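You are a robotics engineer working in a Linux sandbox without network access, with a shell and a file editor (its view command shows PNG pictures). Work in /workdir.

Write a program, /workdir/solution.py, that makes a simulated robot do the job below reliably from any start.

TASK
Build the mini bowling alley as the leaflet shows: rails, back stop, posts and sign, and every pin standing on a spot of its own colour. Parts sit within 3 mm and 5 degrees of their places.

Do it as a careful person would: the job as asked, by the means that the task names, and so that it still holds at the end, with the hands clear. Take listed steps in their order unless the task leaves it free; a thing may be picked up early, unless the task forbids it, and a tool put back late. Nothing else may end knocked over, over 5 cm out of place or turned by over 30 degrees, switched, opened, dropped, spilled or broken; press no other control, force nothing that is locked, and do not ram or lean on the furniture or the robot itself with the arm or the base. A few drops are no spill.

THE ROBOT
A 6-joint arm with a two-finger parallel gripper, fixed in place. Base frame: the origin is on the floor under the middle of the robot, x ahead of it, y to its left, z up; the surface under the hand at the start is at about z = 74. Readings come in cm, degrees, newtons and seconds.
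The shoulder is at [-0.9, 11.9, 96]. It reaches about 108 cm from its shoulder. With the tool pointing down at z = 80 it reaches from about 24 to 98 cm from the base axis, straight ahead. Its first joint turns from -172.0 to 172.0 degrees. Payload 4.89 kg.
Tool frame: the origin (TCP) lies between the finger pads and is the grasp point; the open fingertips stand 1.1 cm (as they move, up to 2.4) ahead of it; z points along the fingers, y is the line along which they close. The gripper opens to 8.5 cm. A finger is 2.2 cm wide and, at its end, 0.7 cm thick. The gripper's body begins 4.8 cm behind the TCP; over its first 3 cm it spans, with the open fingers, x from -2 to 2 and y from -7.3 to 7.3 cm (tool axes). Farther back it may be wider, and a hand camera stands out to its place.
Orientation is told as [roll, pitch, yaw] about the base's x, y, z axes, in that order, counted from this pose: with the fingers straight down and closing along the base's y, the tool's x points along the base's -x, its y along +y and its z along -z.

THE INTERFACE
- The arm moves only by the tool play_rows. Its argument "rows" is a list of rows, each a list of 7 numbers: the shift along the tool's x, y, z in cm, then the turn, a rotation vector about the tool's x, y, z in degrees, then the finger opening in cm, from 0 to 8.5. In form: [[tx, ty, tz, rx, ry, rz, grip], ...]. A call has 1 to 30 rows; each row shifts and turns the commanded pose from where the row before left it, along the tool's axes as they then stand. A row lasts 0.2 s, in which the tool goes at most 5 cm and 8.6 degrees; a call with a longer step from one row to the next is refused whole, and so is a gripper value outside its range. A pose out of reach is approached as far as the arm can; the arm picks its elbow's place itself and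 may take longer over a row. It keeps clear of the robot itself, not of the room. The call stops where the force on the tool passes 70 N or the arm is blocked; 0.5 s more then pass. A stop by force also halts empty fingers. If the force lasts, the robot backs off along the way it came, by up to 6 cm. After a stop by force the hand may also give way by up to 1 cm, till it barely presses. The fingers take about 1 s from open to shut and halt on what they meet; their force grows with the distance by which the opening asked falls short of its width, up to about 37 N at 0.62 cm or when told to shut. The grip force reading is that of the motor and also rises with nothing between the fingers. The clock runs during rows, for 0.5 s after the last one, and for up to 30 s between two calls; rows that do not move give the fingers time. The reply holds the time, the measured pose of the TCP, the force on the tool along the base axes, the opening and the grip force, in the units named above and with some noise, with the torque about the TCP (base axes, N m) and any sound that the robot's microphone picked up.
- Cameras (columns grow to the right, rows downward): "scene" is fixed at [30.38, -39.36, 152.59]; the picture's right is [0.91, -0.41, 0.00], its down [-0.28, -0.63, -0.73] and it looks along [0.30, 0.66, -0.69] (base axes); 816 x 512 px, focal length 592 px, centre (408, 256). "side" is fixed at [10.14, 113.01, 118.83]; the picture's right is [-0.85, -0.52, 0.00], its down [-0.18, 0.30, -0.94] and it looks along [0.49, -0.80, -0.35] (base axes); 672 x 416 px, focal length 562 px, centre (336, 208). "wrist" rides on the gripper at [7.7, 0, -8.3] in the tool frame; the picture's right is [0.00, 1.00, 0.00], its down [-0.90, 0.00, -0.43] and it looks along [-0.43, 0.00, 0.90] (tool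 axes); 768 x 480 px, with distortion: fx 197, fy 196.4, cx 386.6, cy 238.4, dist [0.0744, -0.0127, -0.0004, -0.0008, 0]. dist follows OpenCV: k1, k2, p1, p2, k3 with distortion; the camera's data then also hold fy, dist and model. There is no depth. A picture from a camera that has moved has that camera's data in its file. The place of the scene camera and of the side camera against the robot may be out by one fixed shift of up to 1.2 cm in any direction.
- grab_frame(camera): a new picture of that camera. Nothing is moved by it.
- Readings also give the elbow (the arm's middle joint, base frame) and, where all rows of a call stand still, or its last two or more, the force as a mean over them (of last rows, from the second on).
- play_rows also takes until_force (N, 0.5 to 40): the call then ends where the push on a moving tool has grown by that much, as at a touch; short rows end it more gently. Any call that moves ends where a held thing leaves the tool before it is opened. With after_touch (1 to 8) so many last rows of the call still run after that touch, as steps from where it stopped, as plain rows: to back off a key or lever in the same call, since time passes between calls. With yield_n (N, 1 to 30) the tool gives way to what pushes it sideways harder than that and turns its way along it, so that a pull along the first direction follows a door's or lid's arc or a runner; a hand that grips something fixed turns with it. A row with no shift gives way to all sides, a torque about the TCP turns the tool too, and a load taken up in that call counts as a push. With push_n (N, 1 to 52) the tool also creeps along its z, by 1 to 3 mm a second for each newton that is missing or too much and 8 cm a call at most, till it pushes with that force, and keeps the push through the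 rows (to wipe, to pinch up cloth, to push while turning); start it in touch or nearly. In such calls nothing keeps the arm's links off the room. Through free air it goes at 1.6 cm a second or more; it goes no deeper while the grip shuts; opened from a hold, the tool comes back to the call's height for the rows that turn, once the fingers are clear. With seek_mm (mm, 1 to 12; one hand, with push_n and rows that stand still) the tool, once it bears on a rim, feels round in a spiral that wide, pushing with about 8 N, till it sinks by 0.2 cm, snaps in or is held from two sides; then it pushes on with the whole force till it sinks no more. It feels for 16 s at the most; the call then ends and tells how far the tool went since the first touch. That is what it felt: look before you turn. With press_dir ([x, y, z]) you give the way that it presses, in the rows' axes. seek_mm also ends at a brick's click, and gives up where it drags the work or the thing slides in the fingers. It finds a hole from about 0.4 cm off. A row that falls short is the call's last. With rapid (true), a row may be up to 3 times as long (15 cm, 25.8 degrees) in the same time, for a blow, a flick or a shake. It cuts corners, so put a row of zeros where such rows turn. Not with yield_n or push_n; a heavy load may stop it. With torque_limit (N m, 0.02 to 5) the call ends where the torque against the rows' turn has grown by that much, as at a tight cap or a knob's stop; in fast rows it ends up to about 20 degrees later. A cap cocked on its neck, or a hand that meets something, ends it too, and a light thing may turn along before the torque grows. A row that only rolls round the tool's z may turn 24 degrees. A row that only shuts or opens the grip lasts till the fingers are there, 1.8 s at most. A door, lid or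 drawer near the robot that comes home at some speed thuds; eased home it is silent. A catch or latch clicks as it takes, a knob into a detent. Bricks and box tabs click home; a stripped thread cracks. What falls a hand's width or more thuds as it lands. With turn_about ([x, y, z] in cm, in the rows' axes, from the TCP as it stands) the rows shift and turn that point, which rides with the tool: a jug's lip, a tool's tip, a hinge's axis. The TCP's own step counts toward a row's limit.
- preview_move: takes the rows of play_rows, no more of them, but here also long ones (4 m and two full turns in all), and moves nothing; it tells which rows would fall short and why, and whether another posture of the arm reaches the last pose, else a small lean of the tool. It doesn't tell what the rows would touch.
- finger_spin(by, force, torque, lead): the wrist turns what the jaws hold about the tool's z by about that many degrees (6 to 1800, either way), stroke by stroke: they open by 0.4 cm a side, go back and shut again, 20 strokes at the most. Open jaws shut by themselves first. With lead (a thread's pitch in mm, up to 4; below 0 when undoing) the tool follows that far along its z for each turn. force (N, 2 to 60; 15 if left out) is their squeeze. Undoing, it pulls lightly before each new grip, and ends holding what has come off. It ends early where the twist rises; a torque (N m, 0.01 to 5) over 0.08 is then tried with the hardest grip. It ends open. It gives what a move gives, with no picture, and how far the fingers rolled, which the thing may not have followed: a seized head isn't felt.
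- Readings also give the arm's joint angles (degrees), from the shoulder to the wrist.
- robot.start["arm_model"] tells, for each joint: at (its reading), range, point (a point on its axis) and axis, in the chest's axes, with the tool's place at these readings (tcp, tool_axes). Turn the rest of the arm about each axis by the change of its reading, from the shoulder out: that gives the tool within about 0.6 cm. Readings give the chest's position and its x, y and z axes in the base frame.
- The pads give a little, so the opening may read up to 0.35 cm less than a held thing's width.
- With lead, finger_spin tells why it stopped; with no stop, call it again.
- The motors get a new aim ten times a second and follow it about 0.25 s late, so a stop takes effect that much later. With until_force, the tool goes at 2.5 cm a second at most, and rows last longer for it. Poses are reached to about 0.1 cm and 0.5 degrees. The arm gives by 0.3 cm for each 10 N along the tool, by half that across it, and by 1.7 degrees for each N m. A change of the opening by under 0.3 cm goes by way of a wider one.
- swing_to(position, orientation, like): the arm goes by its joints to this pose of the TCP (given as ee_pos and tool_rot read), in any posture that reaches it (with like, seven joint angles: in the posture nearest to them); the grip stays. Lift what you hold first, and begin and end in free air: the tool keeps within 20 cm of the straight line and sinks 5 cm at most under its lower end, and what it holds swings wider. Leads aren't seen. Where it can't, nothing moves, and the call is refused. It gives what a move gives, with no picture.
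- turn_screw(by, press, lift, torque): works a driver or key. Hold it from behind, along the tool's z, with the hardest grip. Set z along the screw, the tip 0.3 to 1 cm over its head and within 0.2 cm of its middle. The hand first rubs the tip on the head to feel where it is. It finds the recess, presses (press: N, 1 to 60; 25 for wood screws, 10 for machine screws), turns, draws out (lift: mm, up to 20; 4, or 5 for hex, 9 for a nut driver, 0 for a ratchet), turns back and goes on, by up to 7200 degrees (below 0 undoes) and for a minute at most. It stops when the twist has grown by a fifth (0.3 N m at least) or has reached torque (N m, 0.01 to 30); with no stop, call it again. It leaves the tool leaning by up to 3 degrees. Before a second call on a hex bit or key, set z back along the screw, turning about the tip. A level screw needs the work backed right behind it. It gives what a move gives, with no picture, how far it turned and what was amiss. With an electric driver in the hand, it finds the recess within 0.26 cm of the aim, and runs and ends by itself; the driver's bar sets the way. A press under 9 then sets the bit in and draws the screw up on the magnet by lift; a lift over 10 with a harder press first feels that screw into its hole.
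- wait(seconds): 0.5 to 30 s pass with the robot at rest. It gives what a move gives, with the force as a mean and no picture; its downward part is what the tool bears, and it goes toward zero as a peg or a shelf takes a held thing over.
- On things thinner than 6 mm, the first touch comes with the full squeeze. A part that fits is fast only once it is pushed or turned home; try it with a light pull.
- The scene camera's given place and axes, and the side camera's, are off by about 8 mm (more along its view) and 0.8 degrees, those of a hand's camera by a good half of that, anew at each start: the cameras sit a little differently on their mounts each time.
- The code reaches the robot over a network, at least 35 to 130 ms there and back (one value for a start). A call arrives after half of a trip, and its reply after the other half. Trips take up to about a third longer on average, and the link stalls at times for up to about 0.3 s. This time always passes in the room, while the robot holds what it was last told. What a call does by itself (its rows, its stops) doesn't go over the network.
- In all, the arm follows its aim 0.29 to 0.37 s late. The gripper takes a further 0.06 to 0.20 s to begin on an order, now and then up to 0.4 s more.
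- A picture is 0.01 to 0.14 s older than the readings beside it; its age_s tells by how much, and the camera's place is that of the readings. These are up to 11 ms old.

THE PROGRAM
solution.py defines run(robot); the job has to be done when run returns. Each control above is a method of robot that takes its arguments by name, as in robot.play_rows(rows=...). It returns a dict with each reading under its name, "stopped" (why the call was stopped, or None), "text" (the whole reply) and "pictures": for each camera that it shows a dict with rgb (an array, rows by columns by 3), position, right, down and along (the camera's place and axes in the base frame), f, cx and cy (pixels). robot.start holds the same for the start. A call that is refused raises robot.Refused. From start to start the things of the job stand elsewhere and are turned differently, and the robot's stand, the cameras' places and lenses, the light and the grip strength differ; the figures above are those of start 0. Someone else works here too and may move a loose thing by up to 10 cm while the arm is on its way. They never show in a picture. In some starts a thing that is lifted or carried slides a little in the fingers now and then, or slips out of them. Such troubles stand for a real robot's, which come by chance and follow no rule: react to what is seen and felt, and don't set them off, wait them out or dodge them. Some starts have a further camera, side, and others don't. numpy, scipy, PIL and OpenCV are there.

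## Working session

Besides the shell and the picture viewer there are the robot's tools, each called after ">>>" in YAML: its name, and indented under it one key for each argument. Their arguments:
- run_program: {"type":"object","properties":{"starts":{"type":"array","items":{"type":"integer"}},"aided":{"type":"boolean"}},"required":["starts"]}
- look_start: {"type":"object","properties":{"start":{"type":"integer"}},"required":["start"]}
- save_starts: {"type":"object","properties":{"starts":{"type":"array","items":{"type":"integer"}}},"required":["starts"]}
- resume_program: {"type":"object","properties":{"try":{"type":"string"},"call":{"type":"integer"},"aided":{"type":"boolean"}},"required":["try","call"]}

Start 0 reads:
time: 0.0
ee_pos: [32.16, 30.68, 101.57]
tool_rot: [0.0, 0.0, 0.0]
ft_force: [-0.2, 0.5, 0.2]
wrist_torque: [0.01, 0.01, 0.04]
opening: 8.51
gripper_force: 0.1
joint angles: [30.1, -12.7, 0.0, 120.1, 107.3, 90.0, 30.1]
elbow: [-2.79, -3.89, 137.46]
chest position: [-0.02, 0.02, 96.0]
chest axes: [[1.0, 0.0004, 0.0], [-0.0004, 1.0, 0.0], [0.0, 0.0, 1.0]]
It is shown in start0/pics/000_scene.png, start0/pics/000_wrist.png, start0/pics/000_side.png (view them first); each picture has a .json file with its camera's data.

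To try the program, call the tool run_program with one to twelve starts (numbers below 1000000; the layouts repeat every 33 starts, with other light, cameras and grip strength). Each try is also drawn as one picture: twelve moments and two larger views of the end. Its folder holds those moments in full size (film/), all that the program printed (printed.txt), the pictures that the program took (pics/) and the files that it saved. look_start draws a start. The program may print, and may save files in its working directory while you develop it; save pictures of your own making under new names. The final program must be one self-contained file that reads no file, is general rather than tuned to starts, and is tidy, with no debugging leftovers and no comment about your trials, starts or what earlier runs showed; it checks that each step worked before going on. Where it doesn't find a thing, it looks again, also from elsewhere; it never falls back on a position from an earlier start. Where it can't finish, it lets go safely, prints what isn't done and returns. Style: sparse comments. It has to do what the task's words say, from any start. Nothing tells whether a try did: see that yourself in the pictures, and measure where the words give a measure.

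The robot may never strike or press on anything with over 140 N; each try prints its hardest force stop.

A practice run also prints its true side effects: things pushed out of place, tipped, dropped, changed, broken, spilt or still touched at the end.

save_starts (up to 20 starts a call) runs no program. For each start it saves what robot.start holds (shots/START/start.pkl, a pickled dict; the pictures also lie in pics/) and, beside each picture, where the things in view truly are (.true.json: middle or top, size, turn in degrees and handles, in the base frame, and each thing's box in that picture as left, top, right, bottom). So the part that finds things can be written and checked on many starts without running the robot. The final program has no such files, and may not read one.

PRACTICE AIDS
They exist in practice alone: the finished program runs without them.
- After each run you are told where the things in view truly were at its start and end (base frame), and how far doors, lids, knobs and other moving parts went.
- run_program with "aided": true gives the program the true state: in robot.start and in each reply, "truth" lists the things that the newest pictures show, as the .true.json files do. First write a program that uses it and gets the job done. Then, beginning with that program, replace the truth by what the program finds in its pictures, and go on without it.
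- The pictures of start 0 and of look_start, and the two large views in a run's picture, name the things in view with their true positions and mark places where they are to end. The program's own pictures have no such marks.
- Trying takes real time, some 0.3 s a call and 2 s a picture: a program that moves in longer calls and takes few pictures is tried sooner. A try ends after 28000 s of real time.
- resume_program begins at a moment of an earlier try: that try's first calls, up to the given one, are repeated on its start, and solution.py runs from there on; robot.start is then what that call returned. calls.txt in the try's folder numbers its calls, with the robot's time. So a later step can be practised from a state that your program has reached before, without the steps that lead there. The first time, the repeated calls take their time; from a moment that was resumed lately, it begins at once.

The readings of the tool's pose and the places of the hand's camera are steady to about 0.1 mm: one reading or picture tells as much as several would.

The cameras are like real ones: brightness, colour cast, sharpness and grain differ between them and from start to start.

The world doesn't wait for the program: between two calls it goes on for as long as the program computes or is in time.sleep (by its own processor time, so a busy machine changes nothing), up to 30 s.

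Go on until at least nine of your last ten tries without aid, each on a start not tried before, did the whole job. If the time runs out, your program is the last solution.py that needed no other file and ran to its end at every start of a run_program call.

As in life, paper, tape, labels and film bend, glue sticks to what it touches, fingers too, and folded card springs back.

```bash
cd /workdir; ls -laR . | head -50; for f in start0/pics/*.json; do echo $f; cat $f; echo; done; nproc; free -g; python3 -c "import cv2, scipy, numpy; print(cv2.__version__, scipy.__version__, numpy.__version__)"; python3 --version
```

```text
.:
total 16
drwxr-xr-x  4 agent agent 4096 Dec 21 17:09 .
drwxr-xr-x 22 root  root  4096 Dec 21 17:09 ..
drwxr-xr-x  2 agent agent 4096 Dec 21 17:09 pics
drwxr-xr-x  3 agent agent 4096 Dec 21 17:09 start0

./pics:
total 8
drwxr-xr-x 2 agent agent 4096 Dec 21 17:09 .
drwxr-xr-x 4 agent agent 4096 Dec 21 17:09 ..

./start0:
total 12
drwxr-xr-x 3 agent agent 4096 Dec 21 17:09 .
drwxr-xr-x 4 agent agent 4096 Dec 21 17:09 ..
drwxr-xr-x 2 agent agent 4096 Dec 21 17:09 pics

./start0/pics:
total 1412
drwxr-xr-x 2 agent agent   4096 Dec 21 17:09 .
drwxr-xr-x 3 agent agent   4096 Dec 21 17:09 ..
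-rw-r--r-- 1 agent agent    196 Jan  1  1970 000_scene.json
-rw-r--r-- 1 agent agent 602411 Jan  1  1970 000_scene.png
-rw-r--r-- 1 agent agent    198 Jan  1  1970 000_side.json
-rw-r--r-- 1 agent agent 398986 Jan  1  1970 000_side.png
-rw-r--r-- 1 agent agent    274 Jan  1  1970 000_wrist.json
-rw-r--r-- 1 agent agent 417770 Jan  1  1970 000_wrist.png
start0/pics/000_scene.json
{"position": [30.38, -39.36, 152.59], "right": [0.9133, -0.4073, 0.0], "down": [-0.2799, -0.6276, -0.7265], "along": [0.2959, 0.6635, -0.6871], "f": 592.4, "cx": 408.0, "cy": 256.0, "age_s": 0.04}
start0/pics/000_side.json
{"position": [10.14, 113.01, 118.83], "right": [-0.8526, -0.5226, 0.0], "down": [-0.1846, 0.3011, -0.9356], "along": [0.4889, -0.7976, -0.3532], "f": 561.6, "cx": 336.0, "cy": 208.0, "age_s": 0.025}
start0/pics/000_wrist.json
{"position": [24.45, 30.73, 109.84], "right": [-0.0013, 1.0, -0.0013], "down": [0.9033, 0.0017, 0.4291], "along": [0.4291, -0.0007, -0.9033], "f": 197.0, "cx": 386.6, "cy": 238.4, "fy": 196.4, "dist": [0.0744, -0.0127, -0.0004, -0.0008, 0], "model": "radial", "age_s": 0.05}
2
               total        used        free      shared  buff/cache   available
Mem:               3           0           3           0           0           3
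Swap:              0           0           0
4.12.0 1.16.1 2.3.5
Python 3.13.15
```

View /workdir/start0/pics/000_scene.png

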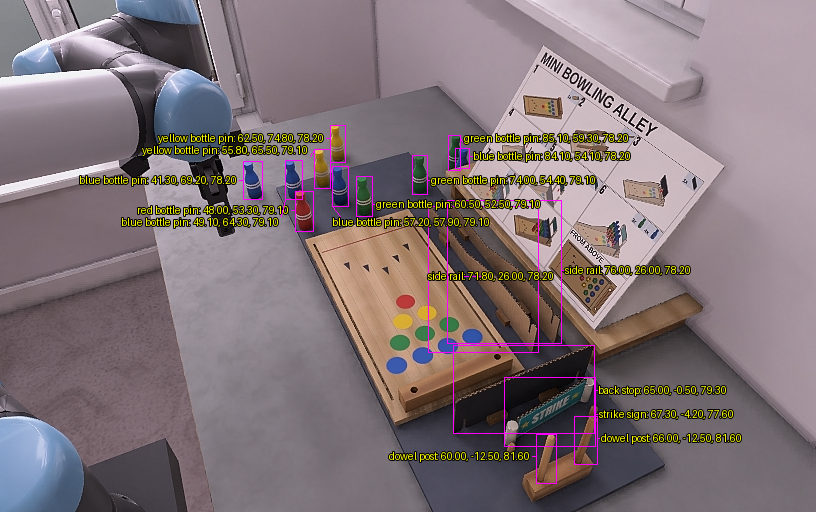

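View /workdir/start0/pics/000_wrist.png

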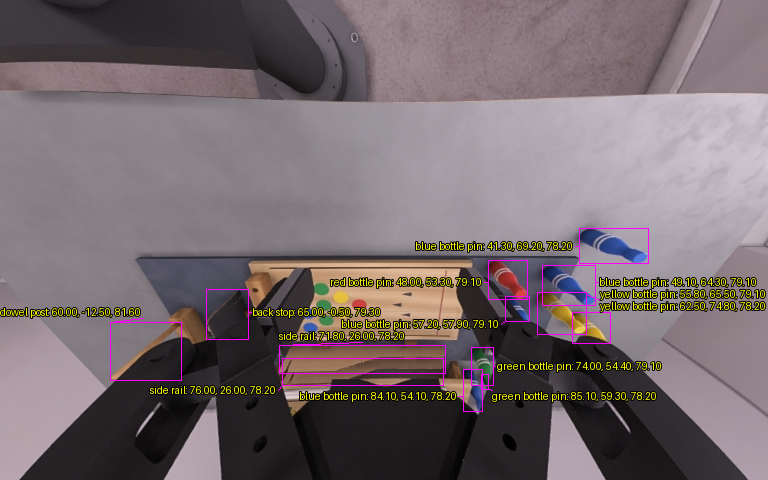

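View /workdir/start0/pics/000_side.png

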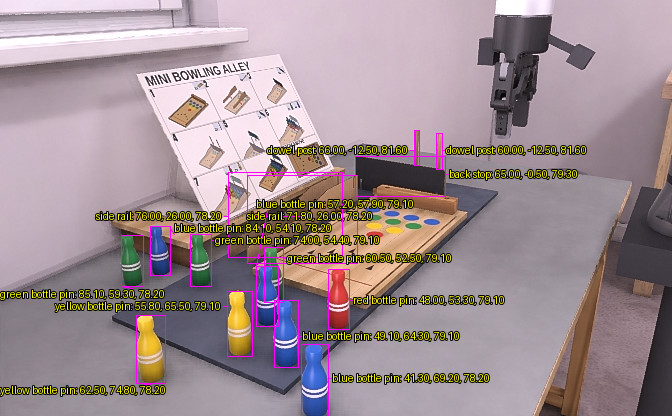

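>>> save_starts:
  starts: [0,1,2,3,4,5,6,7,8,9,10,11,12,13,14,15,16,17,18,19]

```text
shots/0: start.pkl, pics/000_scene.true.json, pics/000_wrist.true.json, pics/000_side.true.json
shots/1: start.pkl, pics/000_scene.true.json, pics/000_wrist.true.json, pics/000_side.true.json
shots/2: start.pkl, pics/000_scene.true.json, pics/000_wrist.true.json, pics/000_side.true.json
shots/3: start.pkl, pics/000_scene.true.json, pics/000_wrist.true.json, pics/000_side.true.json
shots/4: start.pkl, pics/000_scene.true.json, pics/000_wrist.true.json, pics/000_side.true.json
shots/5: start.pkl, pics/000_scene.true.json, pics/000_wrist.true.json, pics/000_side.true.json
shots/6: start.pkl, pics/000_scene.true.json, pics/000_wrist.true.json, pics/000_side.true.json
shots/7: start.pkl, pics/000_scene.true.json, pics/000_wrist.true.json, pics/000_side.true.json
shots/8: start.pkl, pics/000_scene.true.json, pics/000_wrist.true.json, pics/000_side.true.json
shots/9: start.pkl, pics/000_scene.true.json, pics/000_wrist.true.json, pics/000_side.true.json
shots/10: start.pkl, pics/000_scene.true.json, pics/000_wrist.true.json, pics/000_side.true.json
shots/11: start.pkl, pics/000_scene.true.json, pics/000_wrist.true.json, pics/000_side.true.json
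shots/12: start.pkl, pics/000_scene.true.json, pics/000_wrist.true.json, pics/000_side.true.json
shots/13: start.pkl, pics/000_scene.true.json, pics/000_wrist.true.json, pics/000_side.true.json
shots/14: start.pkl, pics/000_scene.true.json, pics/000_wrist.true.json, pics/000_side.true.json
shots/15: start.pkl, pics/000_scene.true.json, pics/000_wrist.true.json, pics/000_side.true.json
shots/16: start.pkl, pics/000_scene.true.json, pics/000_wrist.true.json, pics/000_side.true.json
shots/17: start.pkl, pics/000_scene.true.json, pics/000_wrist.true.json, pics/000_side.true.json
shots/18: start.pkl, pics/000_scene.true.json, pics/000_wrist.true.json, pics/000_side.true.json
shots/19: start.pkl, pics/000_scene.true.json, pics/000_wrist.true.json, pics/000_side.true.json
```

>>> look_start:
  start: 1

```text
time: 0.0
ee_pos: [58.51, 27.22, 108.92]
tool_rot: [0.0, 0.0, 0.0]
ft_force: [0.0, 0.0, 0.0]
wrist_torque: [0.0, 0.02, -0.01]
opening: 8.52
gripper_force: 0.0
joint angles: [14.3, 11.8, 0.0, 84.8, 96.6, 90.0, 14.3]
elbow: [14.34, 2.91, 137.78]
chest position: [0.0, -0.01, 96.0]
chest axes: [[1.0, 0.0, 0.0], [0.0, 1.0, 0.0], [0.0, 0.0, 1.0]]
pictures: runs/002_start1/pics/000_scene.png, runs/002_start1/pics/000_wrist.png, runs/002_start1/pics/000_side.png
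```

```bash
cd /workdir; ls shots/0 shots/0/pics; python3 -c "
import json,pickle
for c in ['scene']:
    d=json.load(open(f'shots/0/pics/000_{c}.true.json'))
    print(json.dumps(d)[:8000])
s=pickle.load(open('shots/0/start.pkl','rb'))
for k,v in s.items():
    if k!='pictures': print(k,':',v)
print({k:list(v.keys()) for k,v in s['pictures'].items()})
"
```

```text
shots/0:
pics
start.pkl

shots/0/pics:
000_scene.json
000_scene.png
000_scene.true.json
000_side.json
000_side.png
000_side.true.json
000_wrist.json
000_wrist.png
000_wrist.true.json
{"time_s": 0.0, "things": [{"name": "side rail", "centre": [71.8, 26.0, 78.2], "size": [38.4, 0.3, 6.1], "yaw": -90.0, "tilt": 0, "foot_top_z": [75.2, 81.3], "box": [428, 206, 538, 352]}, {"name": "side rail", "centre": [76.0, 26.0, 78.2], "size": [38.4, 0.3, 6.1], "yaw": -90.0, "tilt": 0, "foot_top_z": [75.2, 81.3], "box": [447, 200, 561, 343]}, {"name": "back stop", "centre": [65.0, -0.5, 79.3], "size": [22.8, 0.3, 8.2], "yaw": 0.0, "tilt": 0, "foot_top_z": [75.2, 83.4], "box": [453, 345, 594, 433]}, {"name": "dowel post", "centre": [60.0, -12.5, 81.6], "size": [1.0, 1.0, 13.5], "yaw": -90.0, "tilt": 0, "foot_top_z": [74.9, 88.4], "box": [536, 434, 556, 483]}, {"name": "dowel post", "centre": [66.0, -12.5, 81.6], "size": [1.0, 1.0, 13.5], "yaw": -90.0, "tilt": 0, "foot_top_z": [74.9, 88.4], "box": [574, 416, 597, 464]}, {"name": "strike sign", "centre": [67.3, -4.2, 77.6], "size": [15.6, 1.6, 5.5], "yaw": 6.0, "tilt": 0, "foot_top_z": [74.9, 80.4], "box": [504, 377, 595, 446]}, {"name": "red bottle pin", "centre": [48.0, 53.3, 79.1], "size": [3.0, 2.9, 8.5], "yaw": -6.0, "tilt": 0, "foot_top_z": [74.9, 83.4], "box": [295, 191, 313, 231]}, {"name": "yellow bottle pin", "centre": [62.5, 74.8, 78.2], "size": [3.0, 2.9, 8.5], "yaw":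 -15.0, "tilt": 0, "foot_top_z": [74.0, 82.5], "box": [330, 125, 345, 162]}, {"name": "yellow bottle pin", "centre": [55.8, 65.5, 79.1], "size": [3.0, 2.9, 8.5], "yaw": -90.0, "tilt": 0, "foot_top_z": [74.9, 83.4], "box": [314, 149, 330, 188]}, {"name": "green bottle pin", "centre": [60.5, 52.5, 79.1], "size": [3.0, 2.9, 8.5], "yaw": 59.0, "tilt": 0, "foot_top_z": [74.9, 83.4], "box": [356, 176, 372, 216]}, {"name": "green bottle pin", "centre": [74.0, 54.4, 79.1], "size": [3.0, 2.9, 8.5], "yaw": 80.0, "tilt": 0, "foot_top_z": [74.9, 83.4], "box": [412, 155, 427, 194]}, {"name": "green bottle pin", "centre": [85.1, 59.3, 78.2], "size": [3.0, 2.9, 8.5], "yaw": 179.0, "tilt": 0, "foot_top_z": [74.0, 82.5], "box": [448, 135, 460, 170]}, {"name": "blue bottle pin", "centre": [41.3, 69.2, 78.2], "size": [3.0, 2.9, 8.5], "yaw": -18.0, "tilt": 0, "foot_top_z": [74.0, 82.5], "box": [243, 161, 262, 199]}, {"name": "blue bottle pin", "centre": [49.1, 64.3, 79.1], "size": [3.0, 2.9, 8.5], "yaw": 152.0, "tilt": 0, "foot_top_z": [74.9, 83.4], "box": [285, 160, 302, 199]}, {"name": "blue bottle pin", "centre": [84.1, 54.1, 78.2], "size": [3.0, 2.9, 8.5], "yaw": 52.0, "tilt": 0, "foot_top_z": [74.0, 82.5], "box": [455, 148, 469, 168]}, {"name": "blue bottle pin", "centre": [57.2, 57.9, 79.1], "size": [3.0, 2.9, 8.5], "yaw": -145.0, "tilt": 0, "foot_top_z": [74.9, 83.4], "box": [332, 166, 348, 206]}]}
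stopped : None
text : time: 0.0
ee_pos: [32.16, 30.68, 101.57]
tool_rot: [0.0, 0.0, 0.0]
ft_force: [-0.2, 0.5, 0.2]
wrist_torque: [0.01, 0.01, 0.04]
opening: 8.51
gripper_force: 0.1
joint angles: [30.1, -12.7, 0.0, 120.1, 107.3, 90.0, 30.1]
elbow: [-2.79, -3.89, 137.46]
chest position: [-0.02, 0.02, 96.0]
chest axes: [[1.0, 0.0004, 0.0], [-0.0004, 1.0, 0.0], [0.0, 0.0, 1.0]]
time : 0.0
ee_pos : [32.16, 30.68, 101.57]
tool_rot : [0.0, 0.0, 0.0]
ft_force : [-0.2, 0.5, 0.2]
wrist_torque : [0.01, 0.01, 0.04]
opening : 8.51
gripper_force : 0.1
joint angles : [30.1, -12.7, 0.0, 120.1, 107.3, 90.0, 30.1]
elbow : [-2.79, -3.89, 137.46]
chest position : [-0.02, 0.02, 96.0]
chest axes : [[1.0, 0.0004, 0.0], [-0.0004, 1.0, 0.0], [0.0, 0.0, 1.0]]
arm_model : {'at': [30.11, -12.73, 0.0, 120.08, 107.32, 90.01, 30.13], 'range': [[-170.0, 170.0], [-95.0, 112.0], [0.0, 0.0], [2.0, 164.0], [-66.0, 273.0], [-170.0, 170.0], [-175.0, 175.0]], 'point': [[6.0, 0.0, 0.0], [-0.92, 11.94, 0.0], [-0.92, 11.94, 0.0], [-2.45, -4.09, 41.46], [29.91, 14.68, 29.77], [23.54, 25.67, 29.77], [32.19, 30.68, 19.76]], 'axis': [[0.0, 0.0, 1.0], [-0.5017, 0.865, 0.0], [0.0, 0.0, 0.0], [-0.5017, 0.865, 0.0], [0.5017, -0.865, 0.0], [-0.865, -0.5017, 0.0004], [-0.0003, -0.0003, -1.0]], 'slides': [False, False, False, False, False, False, False], 'tcp': [32.18, 30.68, 5.56], 'tool_axes': [[-1.0, 0.0002, 0.0003], [0.0002, 1.0, -0.0003], [-0.0003, -0.0003, -1.0]]}
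{'scene': ['position', 'right', 'down', 'along', 'f', 'cx', 'cy', 'age_s', 'rgb'], 'wrist': ['position', 'right', 'down', 'along', 'f', 'cx', 'cy', 'fy', 'dist', 'model', 'age_s', 'rgb'], 'side': ['position', 'right', 'down', 'along', 'f', 'cx', 'cy', 'age_s', 'rgb']}
```

View /workdir/runs/002_start1/pics/000_scene.png

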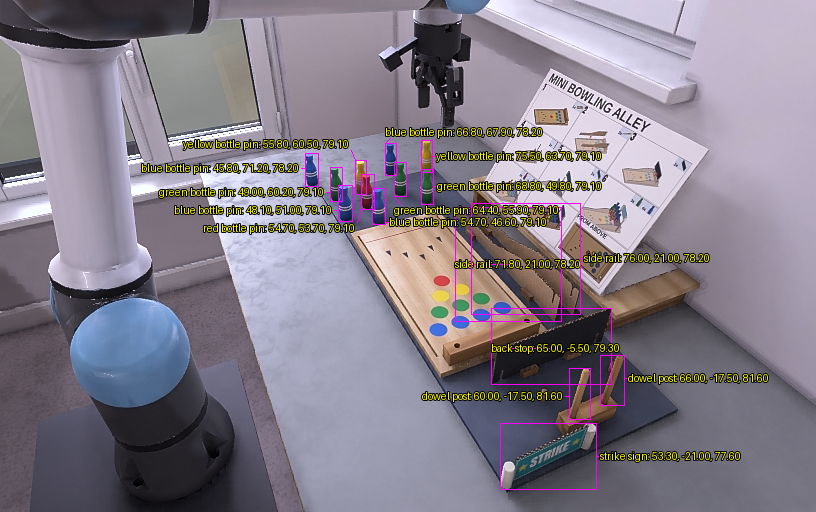

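>>> save_starts:
  starts: [20,21,22,23,24,25,26,27,28,29,30,31,32]

```text
shots/20: start.pkl, pics/000_scene.true.json, pics/000_wrist.true.json, pics/000_side.true.json
shots/21: start.pkl, pics/000_scene.true.json, pics/000_wrist.true.json, pics/000_side.true.json
shots/22: start.pkl, pics/000_scene.true.json, pics/000_wrist.true.json, pics/000_side.true.json
shots/23: start.pkl, pics/000_scene.true.json, pics/000_wrist.true.json, pics/000_side.true.json
shots/24: start.pkl, pics/000_scene.true.json, pics/000_wrist.true.json, pics/000_side.true.json
shots/25: start.pkl, pics/000_scene.true.json, pics/000_wrist.true.json, pics/000_side.true.json
shots/26: start.pkl, pics/000_scene.true.json, pics/000_wrist.true.json, pics/000_side.true.json
shots/27: start.pkl, pics/000_scene.true.json, pics/000_wrist.true.json, pics/000_side.true.json
shots/28: start.pkl, pics/000_scene.true.json, pics/000_wrist.true.json, pics/000_side.true.json
shots/29: start.pkl, pics/000_scene.true.json, pics/000_wrist.true.json, pics/000_side.true.json
shots/30: start.pkl, pics/000_scene.true.json, pics/000_wrist.true.json, pics/000_side.true.json
shots/31: start.pkl, pics/000_scene.true.json, pics/000_wrist.true.json, pics/000_side.true.json
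shots/32: start.pkl, pics/000_scene.true.json, pics/000_wrist.true.json, pics/000_side.true.json
```

```bash
cd /workdir; cat > tab.py <<'E'
import json,pickle,glob
for s in range(33):
    st=pickle.load(open(f'shots/{s}/start.pkl','rb'))
    things={}
    for c in st['pictures']:
        d=json.load(open(f'shots/{s}/pics/000_{c}.true.json'))
        for t in d['things']:
            things[(t['name'],tuple(t['centre']))]=t
    print('==',s,st['ee_pos'],st['tool_rot'],list(st['pictures']),'scene',st['pictures']['scene']['position'],'chest',st['chest position'], st['chest axes'][0])
    print('   ',' | '.join(f"{t['name'][:6]} {t['centre']} {t['yaw']:.0f} t{t['tilt']}" for t in things.values() if 'pin' not in t['name']))
    print('   ',' | '.join(f"{t['name'][0]} {t['centre'][0]},{t['centre'][1]},{t['foot_top_z'][0]}" for t in things.values() if 'pin' in t['name']))
E
python3 tab.py
```

```text
== 0 [32.16, 30.68, 101.57] [0.0, 0.0, 0.0] ['scene', 'wrist', 'side'] scene [ 30.38 -39.36 152.59] chest [-0.02, 0.02, 96.0] [1.0, 0.0004, 0.0]
    side r [71.8, 26.0, 78.2] -90 t0 | side r [76.0, 26.0, 78.2] -90 t0 | back s [65.0, -0.5, 79.3] 0 t0 | dowel  [60.0, -12.5, 81.6] -90 t0 | dowel  [66.0, -12.5, 81.6] -90 t0 | strike [67.3, -4.2, 77.6] 6 t0
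    r 48.0,53.3,74.9 | y 62.5,74.8,74.0 | y 55.8,65.5,74.9 | g 60.5,52.5,74.9 | g 74.0,54.4,74.9 | g 85.1,59.3,74.0 | b 41.3,69.2,74.0 | b 49.1,64.3,74.9 | b 84.1,54.1,74.0 | b 57.2,57.9,74.9
== 1 [58.51, 27.22, 108.92] [0.0, 0.0, 0.0] ['scene', 'wrist', 'side'] scene [ 16.9  -50.57 145.56] chest [0.0, -0.01, 96.0] [1.0, 0.0, 0.0]
    side r [71.8, 21.0, 78.2] -90 t0 | side r [76.0, 21.0, 78.2] -90 t0 | back s [65.0, -5.5, 79.3] 0 t0 | dowel  [60.0, -17.5, 81.6] -90 t0 | dowel  [66.0, -17.5, 81.6] -90 t0 | strike [53.3, -21.0, 77.6] -179 t0
    r 54.7,53.7,74.9 | y 75.5,63.7,74.9 | y 55.8,60.5,74.9 | g 64.4,55.9,74.9 | g 49.0,60.2,74.9 | g 68.8,49.8,74.9 | b 45.8,71.2,74.0 | b 66.8,67.9,74.0 | b 54.7,46.6,74.9 | b 48.1,51.0,74.9
== 2 [64.26, -5.02, 101.61] [0.0, 0.0, 0.0] ['scene', 'wrist', 'side'] scene [ 14.21 109.1  181.51] chest [0.0, 0.01, 95.99] [1.0, 0.0004, 0.0]
    side r [71.8, 26.0, 78.2] -90 t0 | side r [76.0, 26.0, 78.2] -90 t0 | back s [65.0, -0.5, 79.3] 0 t0 | dowel  [60.0, -12.5, 81.6] -90 t0 | dowel  [66.0, -12.5, 81.6] -90 t0 | strike [53.6, -20.1, 75.3] 64 t90
    r 61.1,60.7,74.9 | y 84.9,56.3,74.0 | y 39.1,62.8,74.0 | g 50.3,64.7,74.9 | g 47.5,58.4,74.9 | g 71.0,53.6,74.9 | b 47.6,51.4,74.9 | b 54.9,58.1,74.9 | b 63.6,54.0,74.9 | b 73.0,64.0,74.9
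== 3 [33.63, 52.01, 107.31] [0.0, 0.0, 0.0] ['scene', 'wrist', 'side'] scene [ 35.55  83.88 160.05] chest [-0.0, -0.02, 95.99] [1.0, 0.0, 0.0]
    side r [71.8, 16.0, 78.2] -90 t0 | side r [76.0, 16.0, 78.2] -90 t0 | back s [65.0, -10.5, 79.3] 0 t0 | dowel  [60.0, -22.5, 81.6] -90 t0 | dowel  [66.0, -22.5, 81.6] -90 t0 | strike [66.5, -16.5, 77.6] 0 t0
    r 54.8,48.3,74.9 | y 84.1,51.6,74.0 | y 59.4,41.2,74.9 | g 59.5,62.7,74.0 | g 73.4,65.2,74.0 | g 49.3,51.9,74.9 | b 51.5,42.8,74.9 | b 40.6,43.4,73.4 | b 73.6,43.2,74.9 | b 53.5,58.8,74.9
== 4 [42.91, 21.39, 103.76] [0.0, 0.0, 0.0] ['scene', 'wrist', 'side'] scene [-15.78  75.68 161.01] chest [-0.0, -0.01, 96.0] [1.0, 0.0, 0.0]
    side r [67.7, 47.9, 78.2] -45 t0 | side r [70.7, 50.9, 78.2] -45 t0 | back s [81.7, 24.4, 79.3] 45 t0 | dowel  [86.6, 12.4, 81.6] -45 t0 | dowel  [90.9, 16.6, 81.6] -45 t0 | strike [88.8, -1.6, 76.7] -150 t0
    r 39.5,61.9,74.9 | y 41.4,67.8,74.9 | y 27.9,51.7,74.9 | g 21.2,70.0,73.7 | g 21.9,60.2,74.9 | g 22.6,72.8,73.5 | b 11.2,64.3,74.0 | b 33.4,59.7,74.9 | b 57.9,81.5,74.0 | b 40.0,78.8,74.9
== 5 [45.01, -38.5, 107.31] [0.0, 0.0, 0.0] ['scene', 'wrist', 'side'] scene [ 61.7   37.88 153.82] chest [-0.01, -0.0, 96.0] [1.0, 0.0, 0.0]
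    side r [55.0, -60.7, 78.2] -135 t0 | side r [58.0, -63.6, 78.2] -135 t0 | back s [31.5, -74.6, 79.3] -45 t0 | dowel  [19.4, -79.5, 81.6] -135 t0 | dowel  [23.7, -83.8, 81.6] -135 t0 | strike [11.1, -87.7, 76.7] 162 t0
    r 56.7,-24.5,74.9 | y 78.1,-42.9,74.9 | y 78.7,-14.8,73.6 | g 59.1,-2.8,74.0 | g 77.1,-29.3,74.9 | g 84.9,-33.1,74.9 | b 60.9,-20.2,74.9 | b 65.5,-23.5,74.9 | b 73.3,-26.5,74.9 | b 88.6,-24.2,74.0
== 6 [46.91, -7.41, 102.55] [-0.1, 0.0, 0.2] ['scene', 'wrist', 'side'] scene [ 16.3   92.39 147.28] chest [-0.01, -0.0, 96.01] [1.0, 0.0004, 0.0]
    side r [71.8, 21.0, 78.2] -90 t0 | side r [76.0, 21.0, 78.2] -90 t0 | back s [65.0, -5.5, 79.3] 0 t0 | dowel  [60.0, -17.5, 81.6] -90 t0 | dowel  [66.0, -17.5, 81.6] -90 t0 | strike [60.7, -13.2, 77.6] -171 t0
    r 46.7,47.6,74.9 | y 54.6,54.0,74.9 | y 62.4,46.8,74.9 | g 48.7,54.9,74.9 | g 64.3,69.8,74.0 | g 79.9,53.2,74.0 | b 48.5,65.9,74.0 | b 63.4,56.2,74.9 | b 69.0,53.7,74.9 | b 74.2,61.4,74.9
== 7 [47.9, -3.3, 99.35] [0.0, 0.0, 0.1] ['scene', 'wrist', 'side'] scene [ 13.04  80.02 159.12] chest [0.01, -0.02, 96.0] [1.0, 0.0004, 0.0]
    side r [71.8, 26.0, 78.2] -90 t0 | side r [76.0, 26.0, 78.2] -90 t0 | back s [65.0, -0.5, 79.3] 0 t0 | dowel  [60.0, -12.5, 81.6] -90 t0 | dowel  [66.0, -12.5, 81.6] -90 t0 | strike [57.9, -6.0, 77.6] 25 t0
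    r 53.2,59.9,74.9 | y 74.4,64.0,74.9 | y 55.8,65.5,74.9 | g 47.5,66.7,74.9 | g 89.2,57.7,74.0 | g 73.6,48.3,74.9 | b 53.8,50.9,74.9 | b 40.6,58.3,73.5 | b 73.3,57.3,74.9 | b 47.3,73.1,74.0
== 8 [55.97, -3.07, 107.09] [0.0, 0.0, 0.0] ['scene', 'wrist', 'side'] scene [ 14.68  90.94 156.8 ] chest [0.01, -0.01, 95.99] [1.0, 0.0, 0.0]
    side r [71.8, 26.0, 78.2] -90 t0 | side r [76.0, 26.0, 78.2] -90 t0 | back s [65.0, -0.5, 79.3] 0 t0 | dowel  [60.0, -12.5, 81.6] -90 t0 | dowel  [66.0, -12.5, 81.6] -90 t0 | strike [65.7, -4.2, 77.6] 173 t0
    r 51.7,59.1,74.9 | y 70.2,73.3,73.5 | y 57.4,58.2,74.9 | g 46.8,75.5,73.5 | g 65.1,61.4,74.9 | g 71.7,54.4,74.9 | b 47.7,51.7,74.9 | b 52.5,67.6,74.9 | b 80.8,55.3,74.0 | b 60.4,51.2,74.9
== 9 [49.04, 33.07, 101.35] [0.0, 0.1, 0.1] ['scene', 'wrist', 'side'] scene [ -0.2  -62.64 186.42] chest [0.0, 0.0, 95.99] [1.0, 0.0004, 0.0]
    side r [71.8, 16.0, 78.2] -90 t0 | side r [76.0, 16.0, 78.2] -90 t0 | back s [65.0, -10.5, 79.3] 0 t0 | dowel  [60.0, -22.5, 81.6] -90 t0 | dowel  [66.0, -22.5, 81.6] -90 t0 | strike [54.4, -30.5, 77.3] 40 t11
    r 59.0,50.5,74.9 | y 48.7,63.8,73.4 | y 48.2,45.0,74.9 | g 53.0,50.9,74.9 | g 82.7,52.5,74.0 | g 65.9,62.6,74.0 | b 60.8,42.5,74.9 | b 51.4,70.2,73.4 | b 72.3,45.4,74.9 | b 75.8,53.7,74.9
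== 10 [51.07, 23.67, 101.59] [0.0, 0.0, 0.0] ['scene', 'wrist', 'side'] scene [ 22.46 -56.99 172.06] chest [-0.0, 0.02, 96.0] [1.0, 0.0, 0.0]
    side r [71.8, -24.0, 78.2] -90 t0 | side r [76.0, -24.0, 78.2] -90 t0 | back s [65.0, -50.5, 79.3] 0 t0 | dowel  [60.0, -62.5, 81.6] -90 t0 | dowel  [66.0, -62.5, 81.6] -90 t0 | strike [64.3, -56.9, 77.6] 14 t0
    r 51.5,7.7,74.9 | y 59.0,24.3,74.0 | y 40.6,14.9,73.4 | g 57.9,16.2,74.9 | g 66.7,24.5,74.0 | g 82.0,25.5,73.6 | b 61.9,3.2,74.9 | b 39.7,24.7,74.0 | b 71.5,15.9,74.9 | b 91.2,8.0,74.0
== 11 [55.57, 11.24, 99.84] [0.0, 0.0, -0.1] ['scene', 'wrist', 'side'] scene [ 73.83  28.55 157.91] chest [0.0, 0.0, 95.99] [1.0, -0.0002, 0.0]
    side r [55.0, -60.7, 78.2] -135 t0 | side r [58.0, -63.7, 78.2] -135 t0 | back s [31.5, -74.6, 79.3] -45 t0 | dowel  [19.4, -79.6, 81.6] -135 t0 | dowel  [23.7, -83.8, 81.6] -135 t0 | strike [14.2, -71.5, 77.6] 5 t0
    r 62.6,-4.2,74.0 | y 89.7,-56.0,74.0 | y 64.9,-25.0,74.9 | g 78.4,-16.1,74.0 | g 77.7,-39.8,74.9 | g 84.6,-32.3,74.9 | b 68.4,-15.9,74.9 | b 74.9,-23.0,74.9 | b 62.4,-17.5,74.9 | b 86.8,-26.6,74.0
== 12 [58.47, 3.06, 101.47] [0.0, 0.0, 0.0] ['scene', 'wrist', 'side'] scene [ 11.79  66.65 167.1 ] chest [-0.01, -0.01, 96.0] [1.0, 0.0004, 0.0]
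    side r [71.8, 21.0, 78.2] -90 t0 | side r [76.0, 21.0, 78.2] -90 t0 | back s [65.0, -5.5, 79.3] 0 t0 | dowel  [60.0, -17.5, 81.6] -90 t0 | dowel  [66.0, -17.5, 81.6] -90 t0 | strike [61.3, -27.2, 77.3] 112 t4
    r 60.6,48.4,74.9 | y 68.3,68.6,74.0 | y 47.7,54.1,74.9 | g 60.9,69.0,74.0 | g 82.8,49.0,74.0 | g 54.7,51.8,74.9 | b 57.2,59.9,74.9 | b 50.6,62.1,74.9 | b 70.8,60.0,74.9 | b 47.5,48.2,74.9
== 13 [32.22, -35.66, 106.06] [0.0, 0.0, 0.0] ['scene', 'wrist', 'side'] scene [-37.42 -62.51 142.76] chest [-0.0, 0.0, 96.01] [1.0, 0.0, 0.0]
    side r [47.9, -67.7, 78.2] -135 t0 | side r [50.9, -70.7, 78.2] -135 t0 | back s [24.4, -81.7, 79.3] -45 t0 | dowel  [12.4, -86.6, 81.6] -135 t0 | dowel  [16.6, -90.9, 81.6] -135 t0 | strike [9.0, -77.9, 77.6] -46 t0
    r 56.7,-13.0,74.0 | y 54.9,-29.4,74.9 | y 57.6,-22.6,74.9 | g 73.1,-24.6,73.4 | g 81.6,-50.8,74.0 | g 75.0,-47.1,74.9 | b 57.6,-37.3,74.9 | b 48.8,-32.2,74.9 | b 63.6,-27.0,74.9 | b 86.9,-33.3,74.0
== 14 [46.2, -1.06, 101.66] [0.0, 0.0, 0.1] ['scene', 'wrist', 'side'] scene [ 23.36  48.81 203.3 ] chest [0.02, 0.01, 96.0] [1.0, 0.0004, 0.0]
    side r [81.8, -14.0, 78.2] -90 t0 | side r [86.0, -14.0, 78.2] -90 t0 | back s [75.0, -40.5, 79.3] 0 t0 | dowel  [70.0, -52.5, 81.6] -90 t0 | dowel  [76.0, -52.5, 81.6] -90 t0 | strike [66.6, -64.4, 76.7] 151 t0
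    r 59.0,19.5,74.9 | y 84.2,28.5,74.9 | y 59.4,24.7,74.9 | g 67.4,34.7,74.0 | g 85.5,17.0,74.9 | g 86.7,11.6,74.9 | b 66.5,18.5,74.9 | b 57.5,12.9,74.9 | b 73.9,24.4,74.9 | b 65.6,11.3,74.9
== 15 [32.8, 32.98, 101.13] [0.0, 0.0, 0.0] ['scene', 'wrist', 'side'] scene [ 21.17 -51.82 148.58] chest [-0.01, -0.01, 96.0] [1.0, 0.0004, 0.0]
    side r [71.8, 16.0, 78.2] -90 t0 | side r [76.0, 16.0, 78.2] -90 t0 | back s [65.0, -10.5, 79.3] 0 t0 | dowel  [60.0, -22.5, 81.6] -90 t0 | dowel  [66.0, -22.5, 81.6] -90 t0 | strike [54.2, -26.3, 77.6] -106 t0
    r 55.2,48.4,74.9 | y 73.2,53.3,74.9 | y 47.2,44.5,74.9 | g 63.5,53.3,74.9 | g 37.5,59.6,74.0 | g 82.2,56.8,74.0 | b 52.2,42.7,74.9 | b 49.2,53.3,74.9 | b 83.6,45.0,73.5 | b 59.2,67.8,74.0
== 16 [55.2, 9.66, 100.51] [0.0, 0.0, 0.1] ['scene', 'wrist', 'side'] scene [  3.76 110.3  173.96] chest [0.0, -0.0, 96.01] [1.0, 0.0004, 0.0]
    side r [71.8, 16.0, 78.2] -90 t0 | side r [76.0, 16.0, 78.2] -90 t0 | back s [65.0, -10.5, 79.3] 0 t0 | dowel  [60.0, -22.5, 81.6] -90 t0 | dowel  [66.0, -22.5, 81.6] -90 t0 | strike [57.6, -15.9, 77.6] 5 t0
    r 48.4,56.2,74.9 | y 55.8,49.2,74.9 | y 57.5,67.2,74.0 | g 47.6,50.9,74.9 | g 76.7,58.7,74.9 | g 69.3,45.2,74.9 | b 48.0,43.8,74.9 | b 60.0,43.8,74.9 | b 92.0,50.1,74.0 | b 64.3,64.1,74.0
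== 17 [28.67, 54.2, 103.72] [0.0, 0.0, 0.1] ['scene', 'wrist', 'side'] scene [ 19.86 -21.   173.63] chest [0.0, -0.01, 95.99] [1.0, 0.0004, 0.0]
    side r [71.8, 21.0, 78.2] -90 t0 | side r [76.0, 21.0, 78.2] -90 t0 | back s [65.0, -5.5, 79.3] 0 t0 | dowel  [60.0, -17.5, 81.6] -90 t0 | dowel  [66.0, -17.5, 81.6] -90 t0 | strike [62.0, -27.6, 76.7] -159 t0
    r 62.0,48.1,74.9 | y 47.6,59.1,74.9 | y 56.7,57.0,74.9 | g 59.8,71.7,74.0 | g 93.2,50.0,74.0 | g 67.6,63.1,74.9 | b 50.4,50.1,74.9 | b 51.2,69.5,73.7 | b 66.7,68.9,74.0 | b 62.6,54.8,74.9
== 18 [37.47, -39.74, 103.75] [0.0, 0.0, 0.1] ['scene', 'wrist', 'side'] scene [ 25.45 -58.64 168.94] chest [-0.01, -0.0, 95.99] [1.0, 0.0004, 0.0]
    side r [76.8, -19.0, 78.2] -90 t0 | side r [81.0, -19.0, 78.2] -90 t0 | back s [70.0, -45.5, 79.3] 0 t0 | dowel  [65.0, -57.5, 81.6] -90 t0 | dowel  [71.0, -57.5, 81.6] -90 t0 | strike [56.7, -61.5, 77.6] 7 t0
    r 54.3,8.8,74.9 | y 57.5,15.4,74.9 | y 44.4,23.1,74.0 | g 67.6,7.5,74.9 | g 55.2,22.6,74.9 | g 68.6,15.3,74.9 | b 60.8,8.1,74.9 | b 62.9,15.0,74.9 | b 54.3,31.3,74.0 | b 89.1,24.3,74.0
== 19 [52.02, 20.92, 104.21] [0.0, 0.0, 0.0] ['scene', 'wrist', 'side'] scene [ 15.17  90.7  139.84] chest [-0.0, -0.0, 96.01] [1.0, 0.0, 0.0]
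    side r [71.8, 16.0, 78.2] -90 t0 | side r [76.0, 16.0, 78.2] -90 t0 | back s [65.0, -10.5, 79.3] 0 t0 | dowel  [60.0, -22.5, 81.6] -90 t0 | dowel  [66.0, -22.5, 81.6] -90 t0 | strike [53.3, -25.3, 77.6] 106 t0
    r 62.0,43.1,74.9 | y 72.1,40.8,74.9 | y 48.2,51.7,74.9 | g 64.1,62.8,74.0 | g 63.1,53.8,74.9 | g 86.8,44.6,74.0 | b 55.2,46.7,74.9 | b 49.6,63.6,73.7 | b 73.5,68.0,74.0 | b 50.2,41.5,74.9
== 20 [37.3, 52.45, 101.16] [0.0, 0.0, 0.0] ['scene', 'wrist', 'side'] scene [ 21.58 -36.98 158.16] chest [-0.01, 0.02, 96.02] [1.0, 0.0, 0.0]
    side r [76.8, 16.0, 78.2] -90 t0 | side r [81.0, 16.0, 78.2] -90 t0 | back s [70.0, -10.5, 79.3] 0 t0 | dowel  [65.0, -22.5, 81.6] -90 t0 | dowel  [71.0, -22.5, 81.6] -90 t0 | strike [58.2, -20.7, 77.6] -124 t0
    r 57.0,50.2,74.9 | y 70.5,43.1,74.9 | y 60.6,58.2,74.9 | g 59.5,67.7,74.0 | g 88.2,49.9,73.5 | g 90.9,52.3,74.0 | b 45.4,48.4,74.0 | b 63.6,52.5,74.9 | b 54.9,41.8,74.9 | b 68.0,69.4,74.0
== 21 [34.66, 31.16, 101.06] [0.0, 0.0, 0.0] ['scene', 'wrist', 'side'] scene [ 29.12 -32.87 152.95] chest [-0.0, -0.02, 95.98] [1.0, 0.0, 0.0]
    side r [76.8, 26.0, 78.2] -90 t0 | side r [81.0, 26.0, 78.2] -90 t0 | back s [70.0, -0.5, 79.3] 0 t0 | dowel  [65.0, -12.5, 81.6] -90 t0 | dowel  [71.0, -12.5, 81.6] -90 t0 | strike [54.8, -4.9, 77.6] 180 t0
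    r 52.9,53.5,74.9 | y 75.9,72.5,74.0 | y 50.6,72.9,74.0 | g 54.3,59.0,74.9 | g 65.9,67.7,74.9 | g 88.7,65.7,74.0 | b 57.4,64.8,74.9 | b 66.6,74.1,74.0 | b 67.4,58.8,74.9 | b 75.3,55.9,74.9
== 22 [55.75, 5.82, 108.15] [0.0, -0.1, 0.0] ['scene', 'wrist', 'side'] scene [ 29.8   75.48 163.06] chest [0.0, 0.01, 95.99] [1.0, 0.0, 0.0]
    side r [76.8, 16.0, 78.2] -90 t0 | side r [81.0, 16.0, 78.2] -90 t0 | back s [70.0, -10.5, 79.3] 0 t0 | dowel  [65.0, -22.5, 81.6] -90 t0 | dowel  [71.0, -22.5, 81.6] -90 t0 | strike [62.6, -16.1, 77.6] 16 t0
    r 53.0,44.5,74.9 | y 75.9,53.9,74.9 | y 62.5,52.3,74.9 | g 72.6,64.5,74.0 | g 88.8,43.6,74.0 | g 70.1,51.0,74.9 | b 59.8,46.2,74.9 | b 53.2,53.3,74.9 | b 81.7,54.2,74.9 | b 54.1,58.7,74.9
== 23 [19.88, -53.43, 106.11] [0.0, 0.0, 0.0] ['scene', 'wrist', 'side'] scene [ 58.03  19.99 160.87] chest [0.0, 0.01, 96.0] [1.0, 0.0, 0.0]
    side r [55.0, -60.7, 78.2] -135 t0 | side r [58.0, -63.6, 78.2] -135 t0 | back s [31.5, -74.6, 79.3] -45 t0 | dowel  [19.4, -79.5, 81.6] -135 t0 | dowel  [23.7, -83.8, 81.6] -135 t0 | strike [11.6, -73.7, 77.6] -43 t0
    r 63.5,-20.4,74.9 | y 77.4,-43.4,74.9 | y 74.1,-14.5,74.0 | g 68.0,-16.7,74.9 | g 89.5,-49.6,74.0 | g 57.4,-26.7,74.9 | b 66.5,-29.6,74.9 | b 73.2,-21.3,74.9 | b 86.8,-42.5,74.0 | b 88.4,-20.6,74.0
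== 24 [57.97, -7.94, 102.32] [0.0, 0.0, 0.0] ['scene', 'wrist', 'side'] scene [ 26.18  84.52 164.97] chest [0.01, 0.0, 95.99] [1.0, 0.0004, 0.0]
    side r [71.8, 26.0, 78.2] -90 t0 | side r [76.0, 26.0, 78.2] -90 t0 | back s [65.0, -0.5, 79.3] 0 t0 | dowel  [60.0, -12.5, 81.6] -90 t0 | dowel  [66.0, -12.5, 81.6] -90 t0 | strike [66.5, -6.5, 77.6] 0 t0
    r 43.0,74.1,74.0 | y 83.8,58.6,73.4 | y 56.7,66.2,74.9 | g 62.0,65.5,74.9 | g 49.4,62.9,74.9 | g 67.3,76.0,74.0 | b 48.6,51.6,74.9 | b 37.8,58.7,74.0 | b 61.1,52.0,74.9 | b 59.1,57.9,74.9
== 25 [51.08, -8.07, 100.14] [0.0, 0.0, 0.0] ['scene', 'wrist', 'side'] scene [  8.6   84.03 143.17] chest [0.0, 0.01, 96.0] [1.0, 0.0004, 0.0]
    side r [81.8, 21.0, 78.2] -90 t0 | side r [86.0, 21.0, 78.2] -90 t0 | back s [75.0, -5.5, 79.3] 0 t0 | dowel  [70.0, -17.5, 81.6] -90 t0 | dowel  [76.0, -17.5, 81.6] -90 t0 | strike [65.8, -12.6, 77.6] 1 t0
    r 70.4,47.8,74.9 | y 73.3,61.8,74.9 | y 67.7,56.3,74.9 | g 66.4,62.9,74.9 | g 92.9,52.3,73.5 | g 81.7,62.9,74.9 | b 58.3,47.7,74.9 | b 72.0,54.3,74.9 | b 65.3,71.6,74.0 | b 51.7,57.8,73.4
== 26 [19.79, 50.42, 109.45] [0.0, 0.0, 0.0] ['scene', 'wrist', 'side'] scene [ 28.59 -57.98 147.07] chest [-0.0, 0.0, 96.02] [1.0, 0.0, 0.0]
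    side r [71.8, 21.0, 78.2] -90 t0 | side r [76.0, 21.0, 78.2] -90 t0 | back s [65.0, -5.5, 79.3] 0 t0 | dowel  [60.0, -17.5, 81.6] -90 t0 | dowel  [66.0, -17.5, 81.6] -90 t0 | strike [52.0, -27.1, 76.7] 2 t0
    r 60.1,45.8,74.9 | y 67.6,56.1,74.9 | y 51.1,53.9,74.9 | g 46.4,48.6,74.9 | g 47.7,69.5,74.0 | g 66.1,62.5,74.9 | b 56.9,51.3,74.9 | b 56.6,60.9,74.9 | b 79.2,66.9,74.0 | b 48.2,62.9,74.9
== 27 [55.8, 5.54, 108.06] [0.0, -0.1, 0.0] ['scene', 'wrist', 'side'] scene [ 12.29  72.34 164.54] chest [0.01, -0.0, 96.0] [1.0, 0.0, 0.0]
    side r [71.8, 21.0, 78.2] -90 t0 | side r [76.0, 21.0, 78.2] -90 t0 | back s [65.0, -5.5, 79.3] 0 t0 | dowel  [60.0, -17.5, 81.6] -90 t0 | dowel  [66.0, -17.5, 81.6] -90 t0 | strike [66.5, -11.5, 77.6] 0 t0
    r 55.6,58.4,74.9 | y 70.4,68.5,74.0 | y 43.8,70.5,73.5 | g 63.4,56.5,74.9 | g 53.8,48.8,74.9 | g 46.6,48.0,74.9 | b 49.4,55.5,74.9 | b 56.1,69.7,74.0 | b 68.5,48.0,74.9 | b 81.4,59.8,74.0
== 28 [53.97, 15.13, 103.5] [0.2, 0.0, 0.1] ['scene', 'wrist', 'side'] scene [ 28.76  85.41 158.05] chest [0.03, 0.01, 96.01] [1.0, 0.0004, 0.0]
    side r [76.8, 21.0, 78.2] -90 t0 | side r [81.0, 21.0, 78.2] -90 t0 | back s [70.0, -5.5, 79.3] 0 t0 | dowel  [65.0, -17.5, 81.6] -90 t0 | dowel  [71.0, -17.5, 81.6] -90 t0 | strike [54.7, -12.4, 77.6] 77 t0
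    r 51.6,63.4,74.9 | y 73.9,55.5,74.9 | y 54.0,47.0,74.9 | g 57.1,69.1,73.5 | g 71.5,46.8,74.9 | g 54.0,69.5,74.0 | b 58.3,52.6,74.9 | b 63.7,52.9,74.9 | b 53.9,55.6,74.9 | b 79.0,61.3,74.9
== 29 [41.37, 48.69, 99.19] [0.0, 0.0, 0.1] ['scene', 'wrist', 'side'] scene [ 19.81 -25.94 153.69] chest [0.01, 0.0, 96.01] [1.0, 0.0004, 0.0]
    side r [71.8, 31.0, 78.2] -90 t0 | side r [76.0, 31.0, 78.2] -90 t0 | back s [65.0, 4.5, 79.3] 0 t0 | dowel  [60.0, -7.5, 81.6] -90 t0 | dowel  [66.0, -7.5, 81.6] -90 t0 | strike [54.8, -2.7, 77.6] -174 t0
    r 56.7,56.9,74.9 | y 51.6,71.7,74.9 | y 55.7,65.7,74.9 | g 66.3,80.9,74.0 | g 50.2,80.8,74.0 | g 62.4,70.7,74.9 | b 46.2,61.3,74.9 | b 64.3,62.7,74.9 | b 46.6,70.0,74.9 | b 71.6,72.0,74.9
== 30 [61.15, 5.65, 106.2] [0.0, 0.0, 0.0] ['scene', 'wrist', 'side'] scene [ 38.82  89.68 154.04] chest [-0.02, 0.0, 96.0] [1.0, 0.0004, 0.0]
    side r [76.8, 16.0, 78.2] -90 t0 | side r [81.0, 16.0, 78.2] -90 t0 | back s [70.0, -10.5, 79.3] 0 t0 | dowel  [65.0, -22.5, 81.6] -90 t0 | dowel  [71.0, -22.5, 81.6] -90 t0 | strike [57.5, -26.6, 77.6] 175 t0
    r 67.0,43.1,74.9 | y 77.8,54.2,74.9 | y 59.6,43.4,74.9 | g 51.2,61.2,74.0 | g 56.7,49.7,74.9 | g 76.5,38.6,74.9 | b 46.3,42.7,73.5 | b 67.0,49.3,74.9 | b 55.1,55.0,74.9 | b 72.1,65.6,74.0
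== 31 [55.08, 4.18, 102.85] [0.0, 0.0, 0.0] ['scene', 'wrist', 'side'] scene [ 18.87  90.34 152.91] chest [0.0, 0.02, 96.01] [1.0, 0.0004, 0.0]
    side r [71.8, 16.0, 78.2] -90 t0 | side r [76.0, 16.0, 78.2] -90 t0 | back s [65.0, -10.5, 79.3] 0 t0 | dowel  [60.0, -22.5, 81.6] -90 t0 | dowel  [66.0, -22.5, 81.6] -90 t0 | strike [54.5, -15.2, 77.6] -165 t0
    r 61.4,44.3,74.9 | y 85.2,45.4,74.0 | y 48.2,57.7,74.9 | g 56.4,62.9,74.0 | g 82.7,51.2,74.0 | g 40.3,40.3,73.7 | b 46.7,50.5,74.9 | b 52.2,52.2,74.9 | b 77.8,65.8,73.5 | b 69.0,57.9,74.9
== 32 [40.18, 31.02, 99.81] [0.0, 0.0, 0.1] ['scene', 'wrist', 'side'] scene [ 31.23 -53.76 142.32] chest [-0.02, 0.01, 96.01] [1.0, 0.0004, 0.0]
    side r [71.8, 21.0, 78.2] -90 t0 | side r [76.0, 21.0, 78.2] -90 t0 | back s [65.0, -5.5, 79.3] 0 t0 | dowel  [60.0, -17.5, 81.6] -90 t0 | dowel  [66.0, -17.5, 81.6] -90 t0 | strike [56.0, -21.7, 77.6] 173 t0
    r 54.9,54.1,74.9 | y 74.8,50.7,74.9 | y 46.4,56.8,74.9 | g 50.4,48.6,74.9 | g 54.7,73.1,74.0 | g 75.5,44.3,74.9 | b 59.8,47.0,74.9 | b 64.0,52.4,74.9 | b 76.3,62.9,74.9 | b 70.1,68.2,74.0
```

```bash
cd /workdir; mkdir -p v; python3 -c "
import cv2,numpy as np
for k in range(0,33,6):
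    ims=[cv2.imread(f'shots/{s}/pics/000_scene.png') for s in range(k,min(33,k+6))]
    while len(ims)<6: ims.append(ims[0]*0)
    ims=[cv2.resize(i,(816,512)) for i in ims]
    cv2.imwrite(f'v/sc{k}.png',np.vstack([np.hstack(ims[i:i+2]) for i in (0,2,4)]))
"
```

```text
(no output)
```

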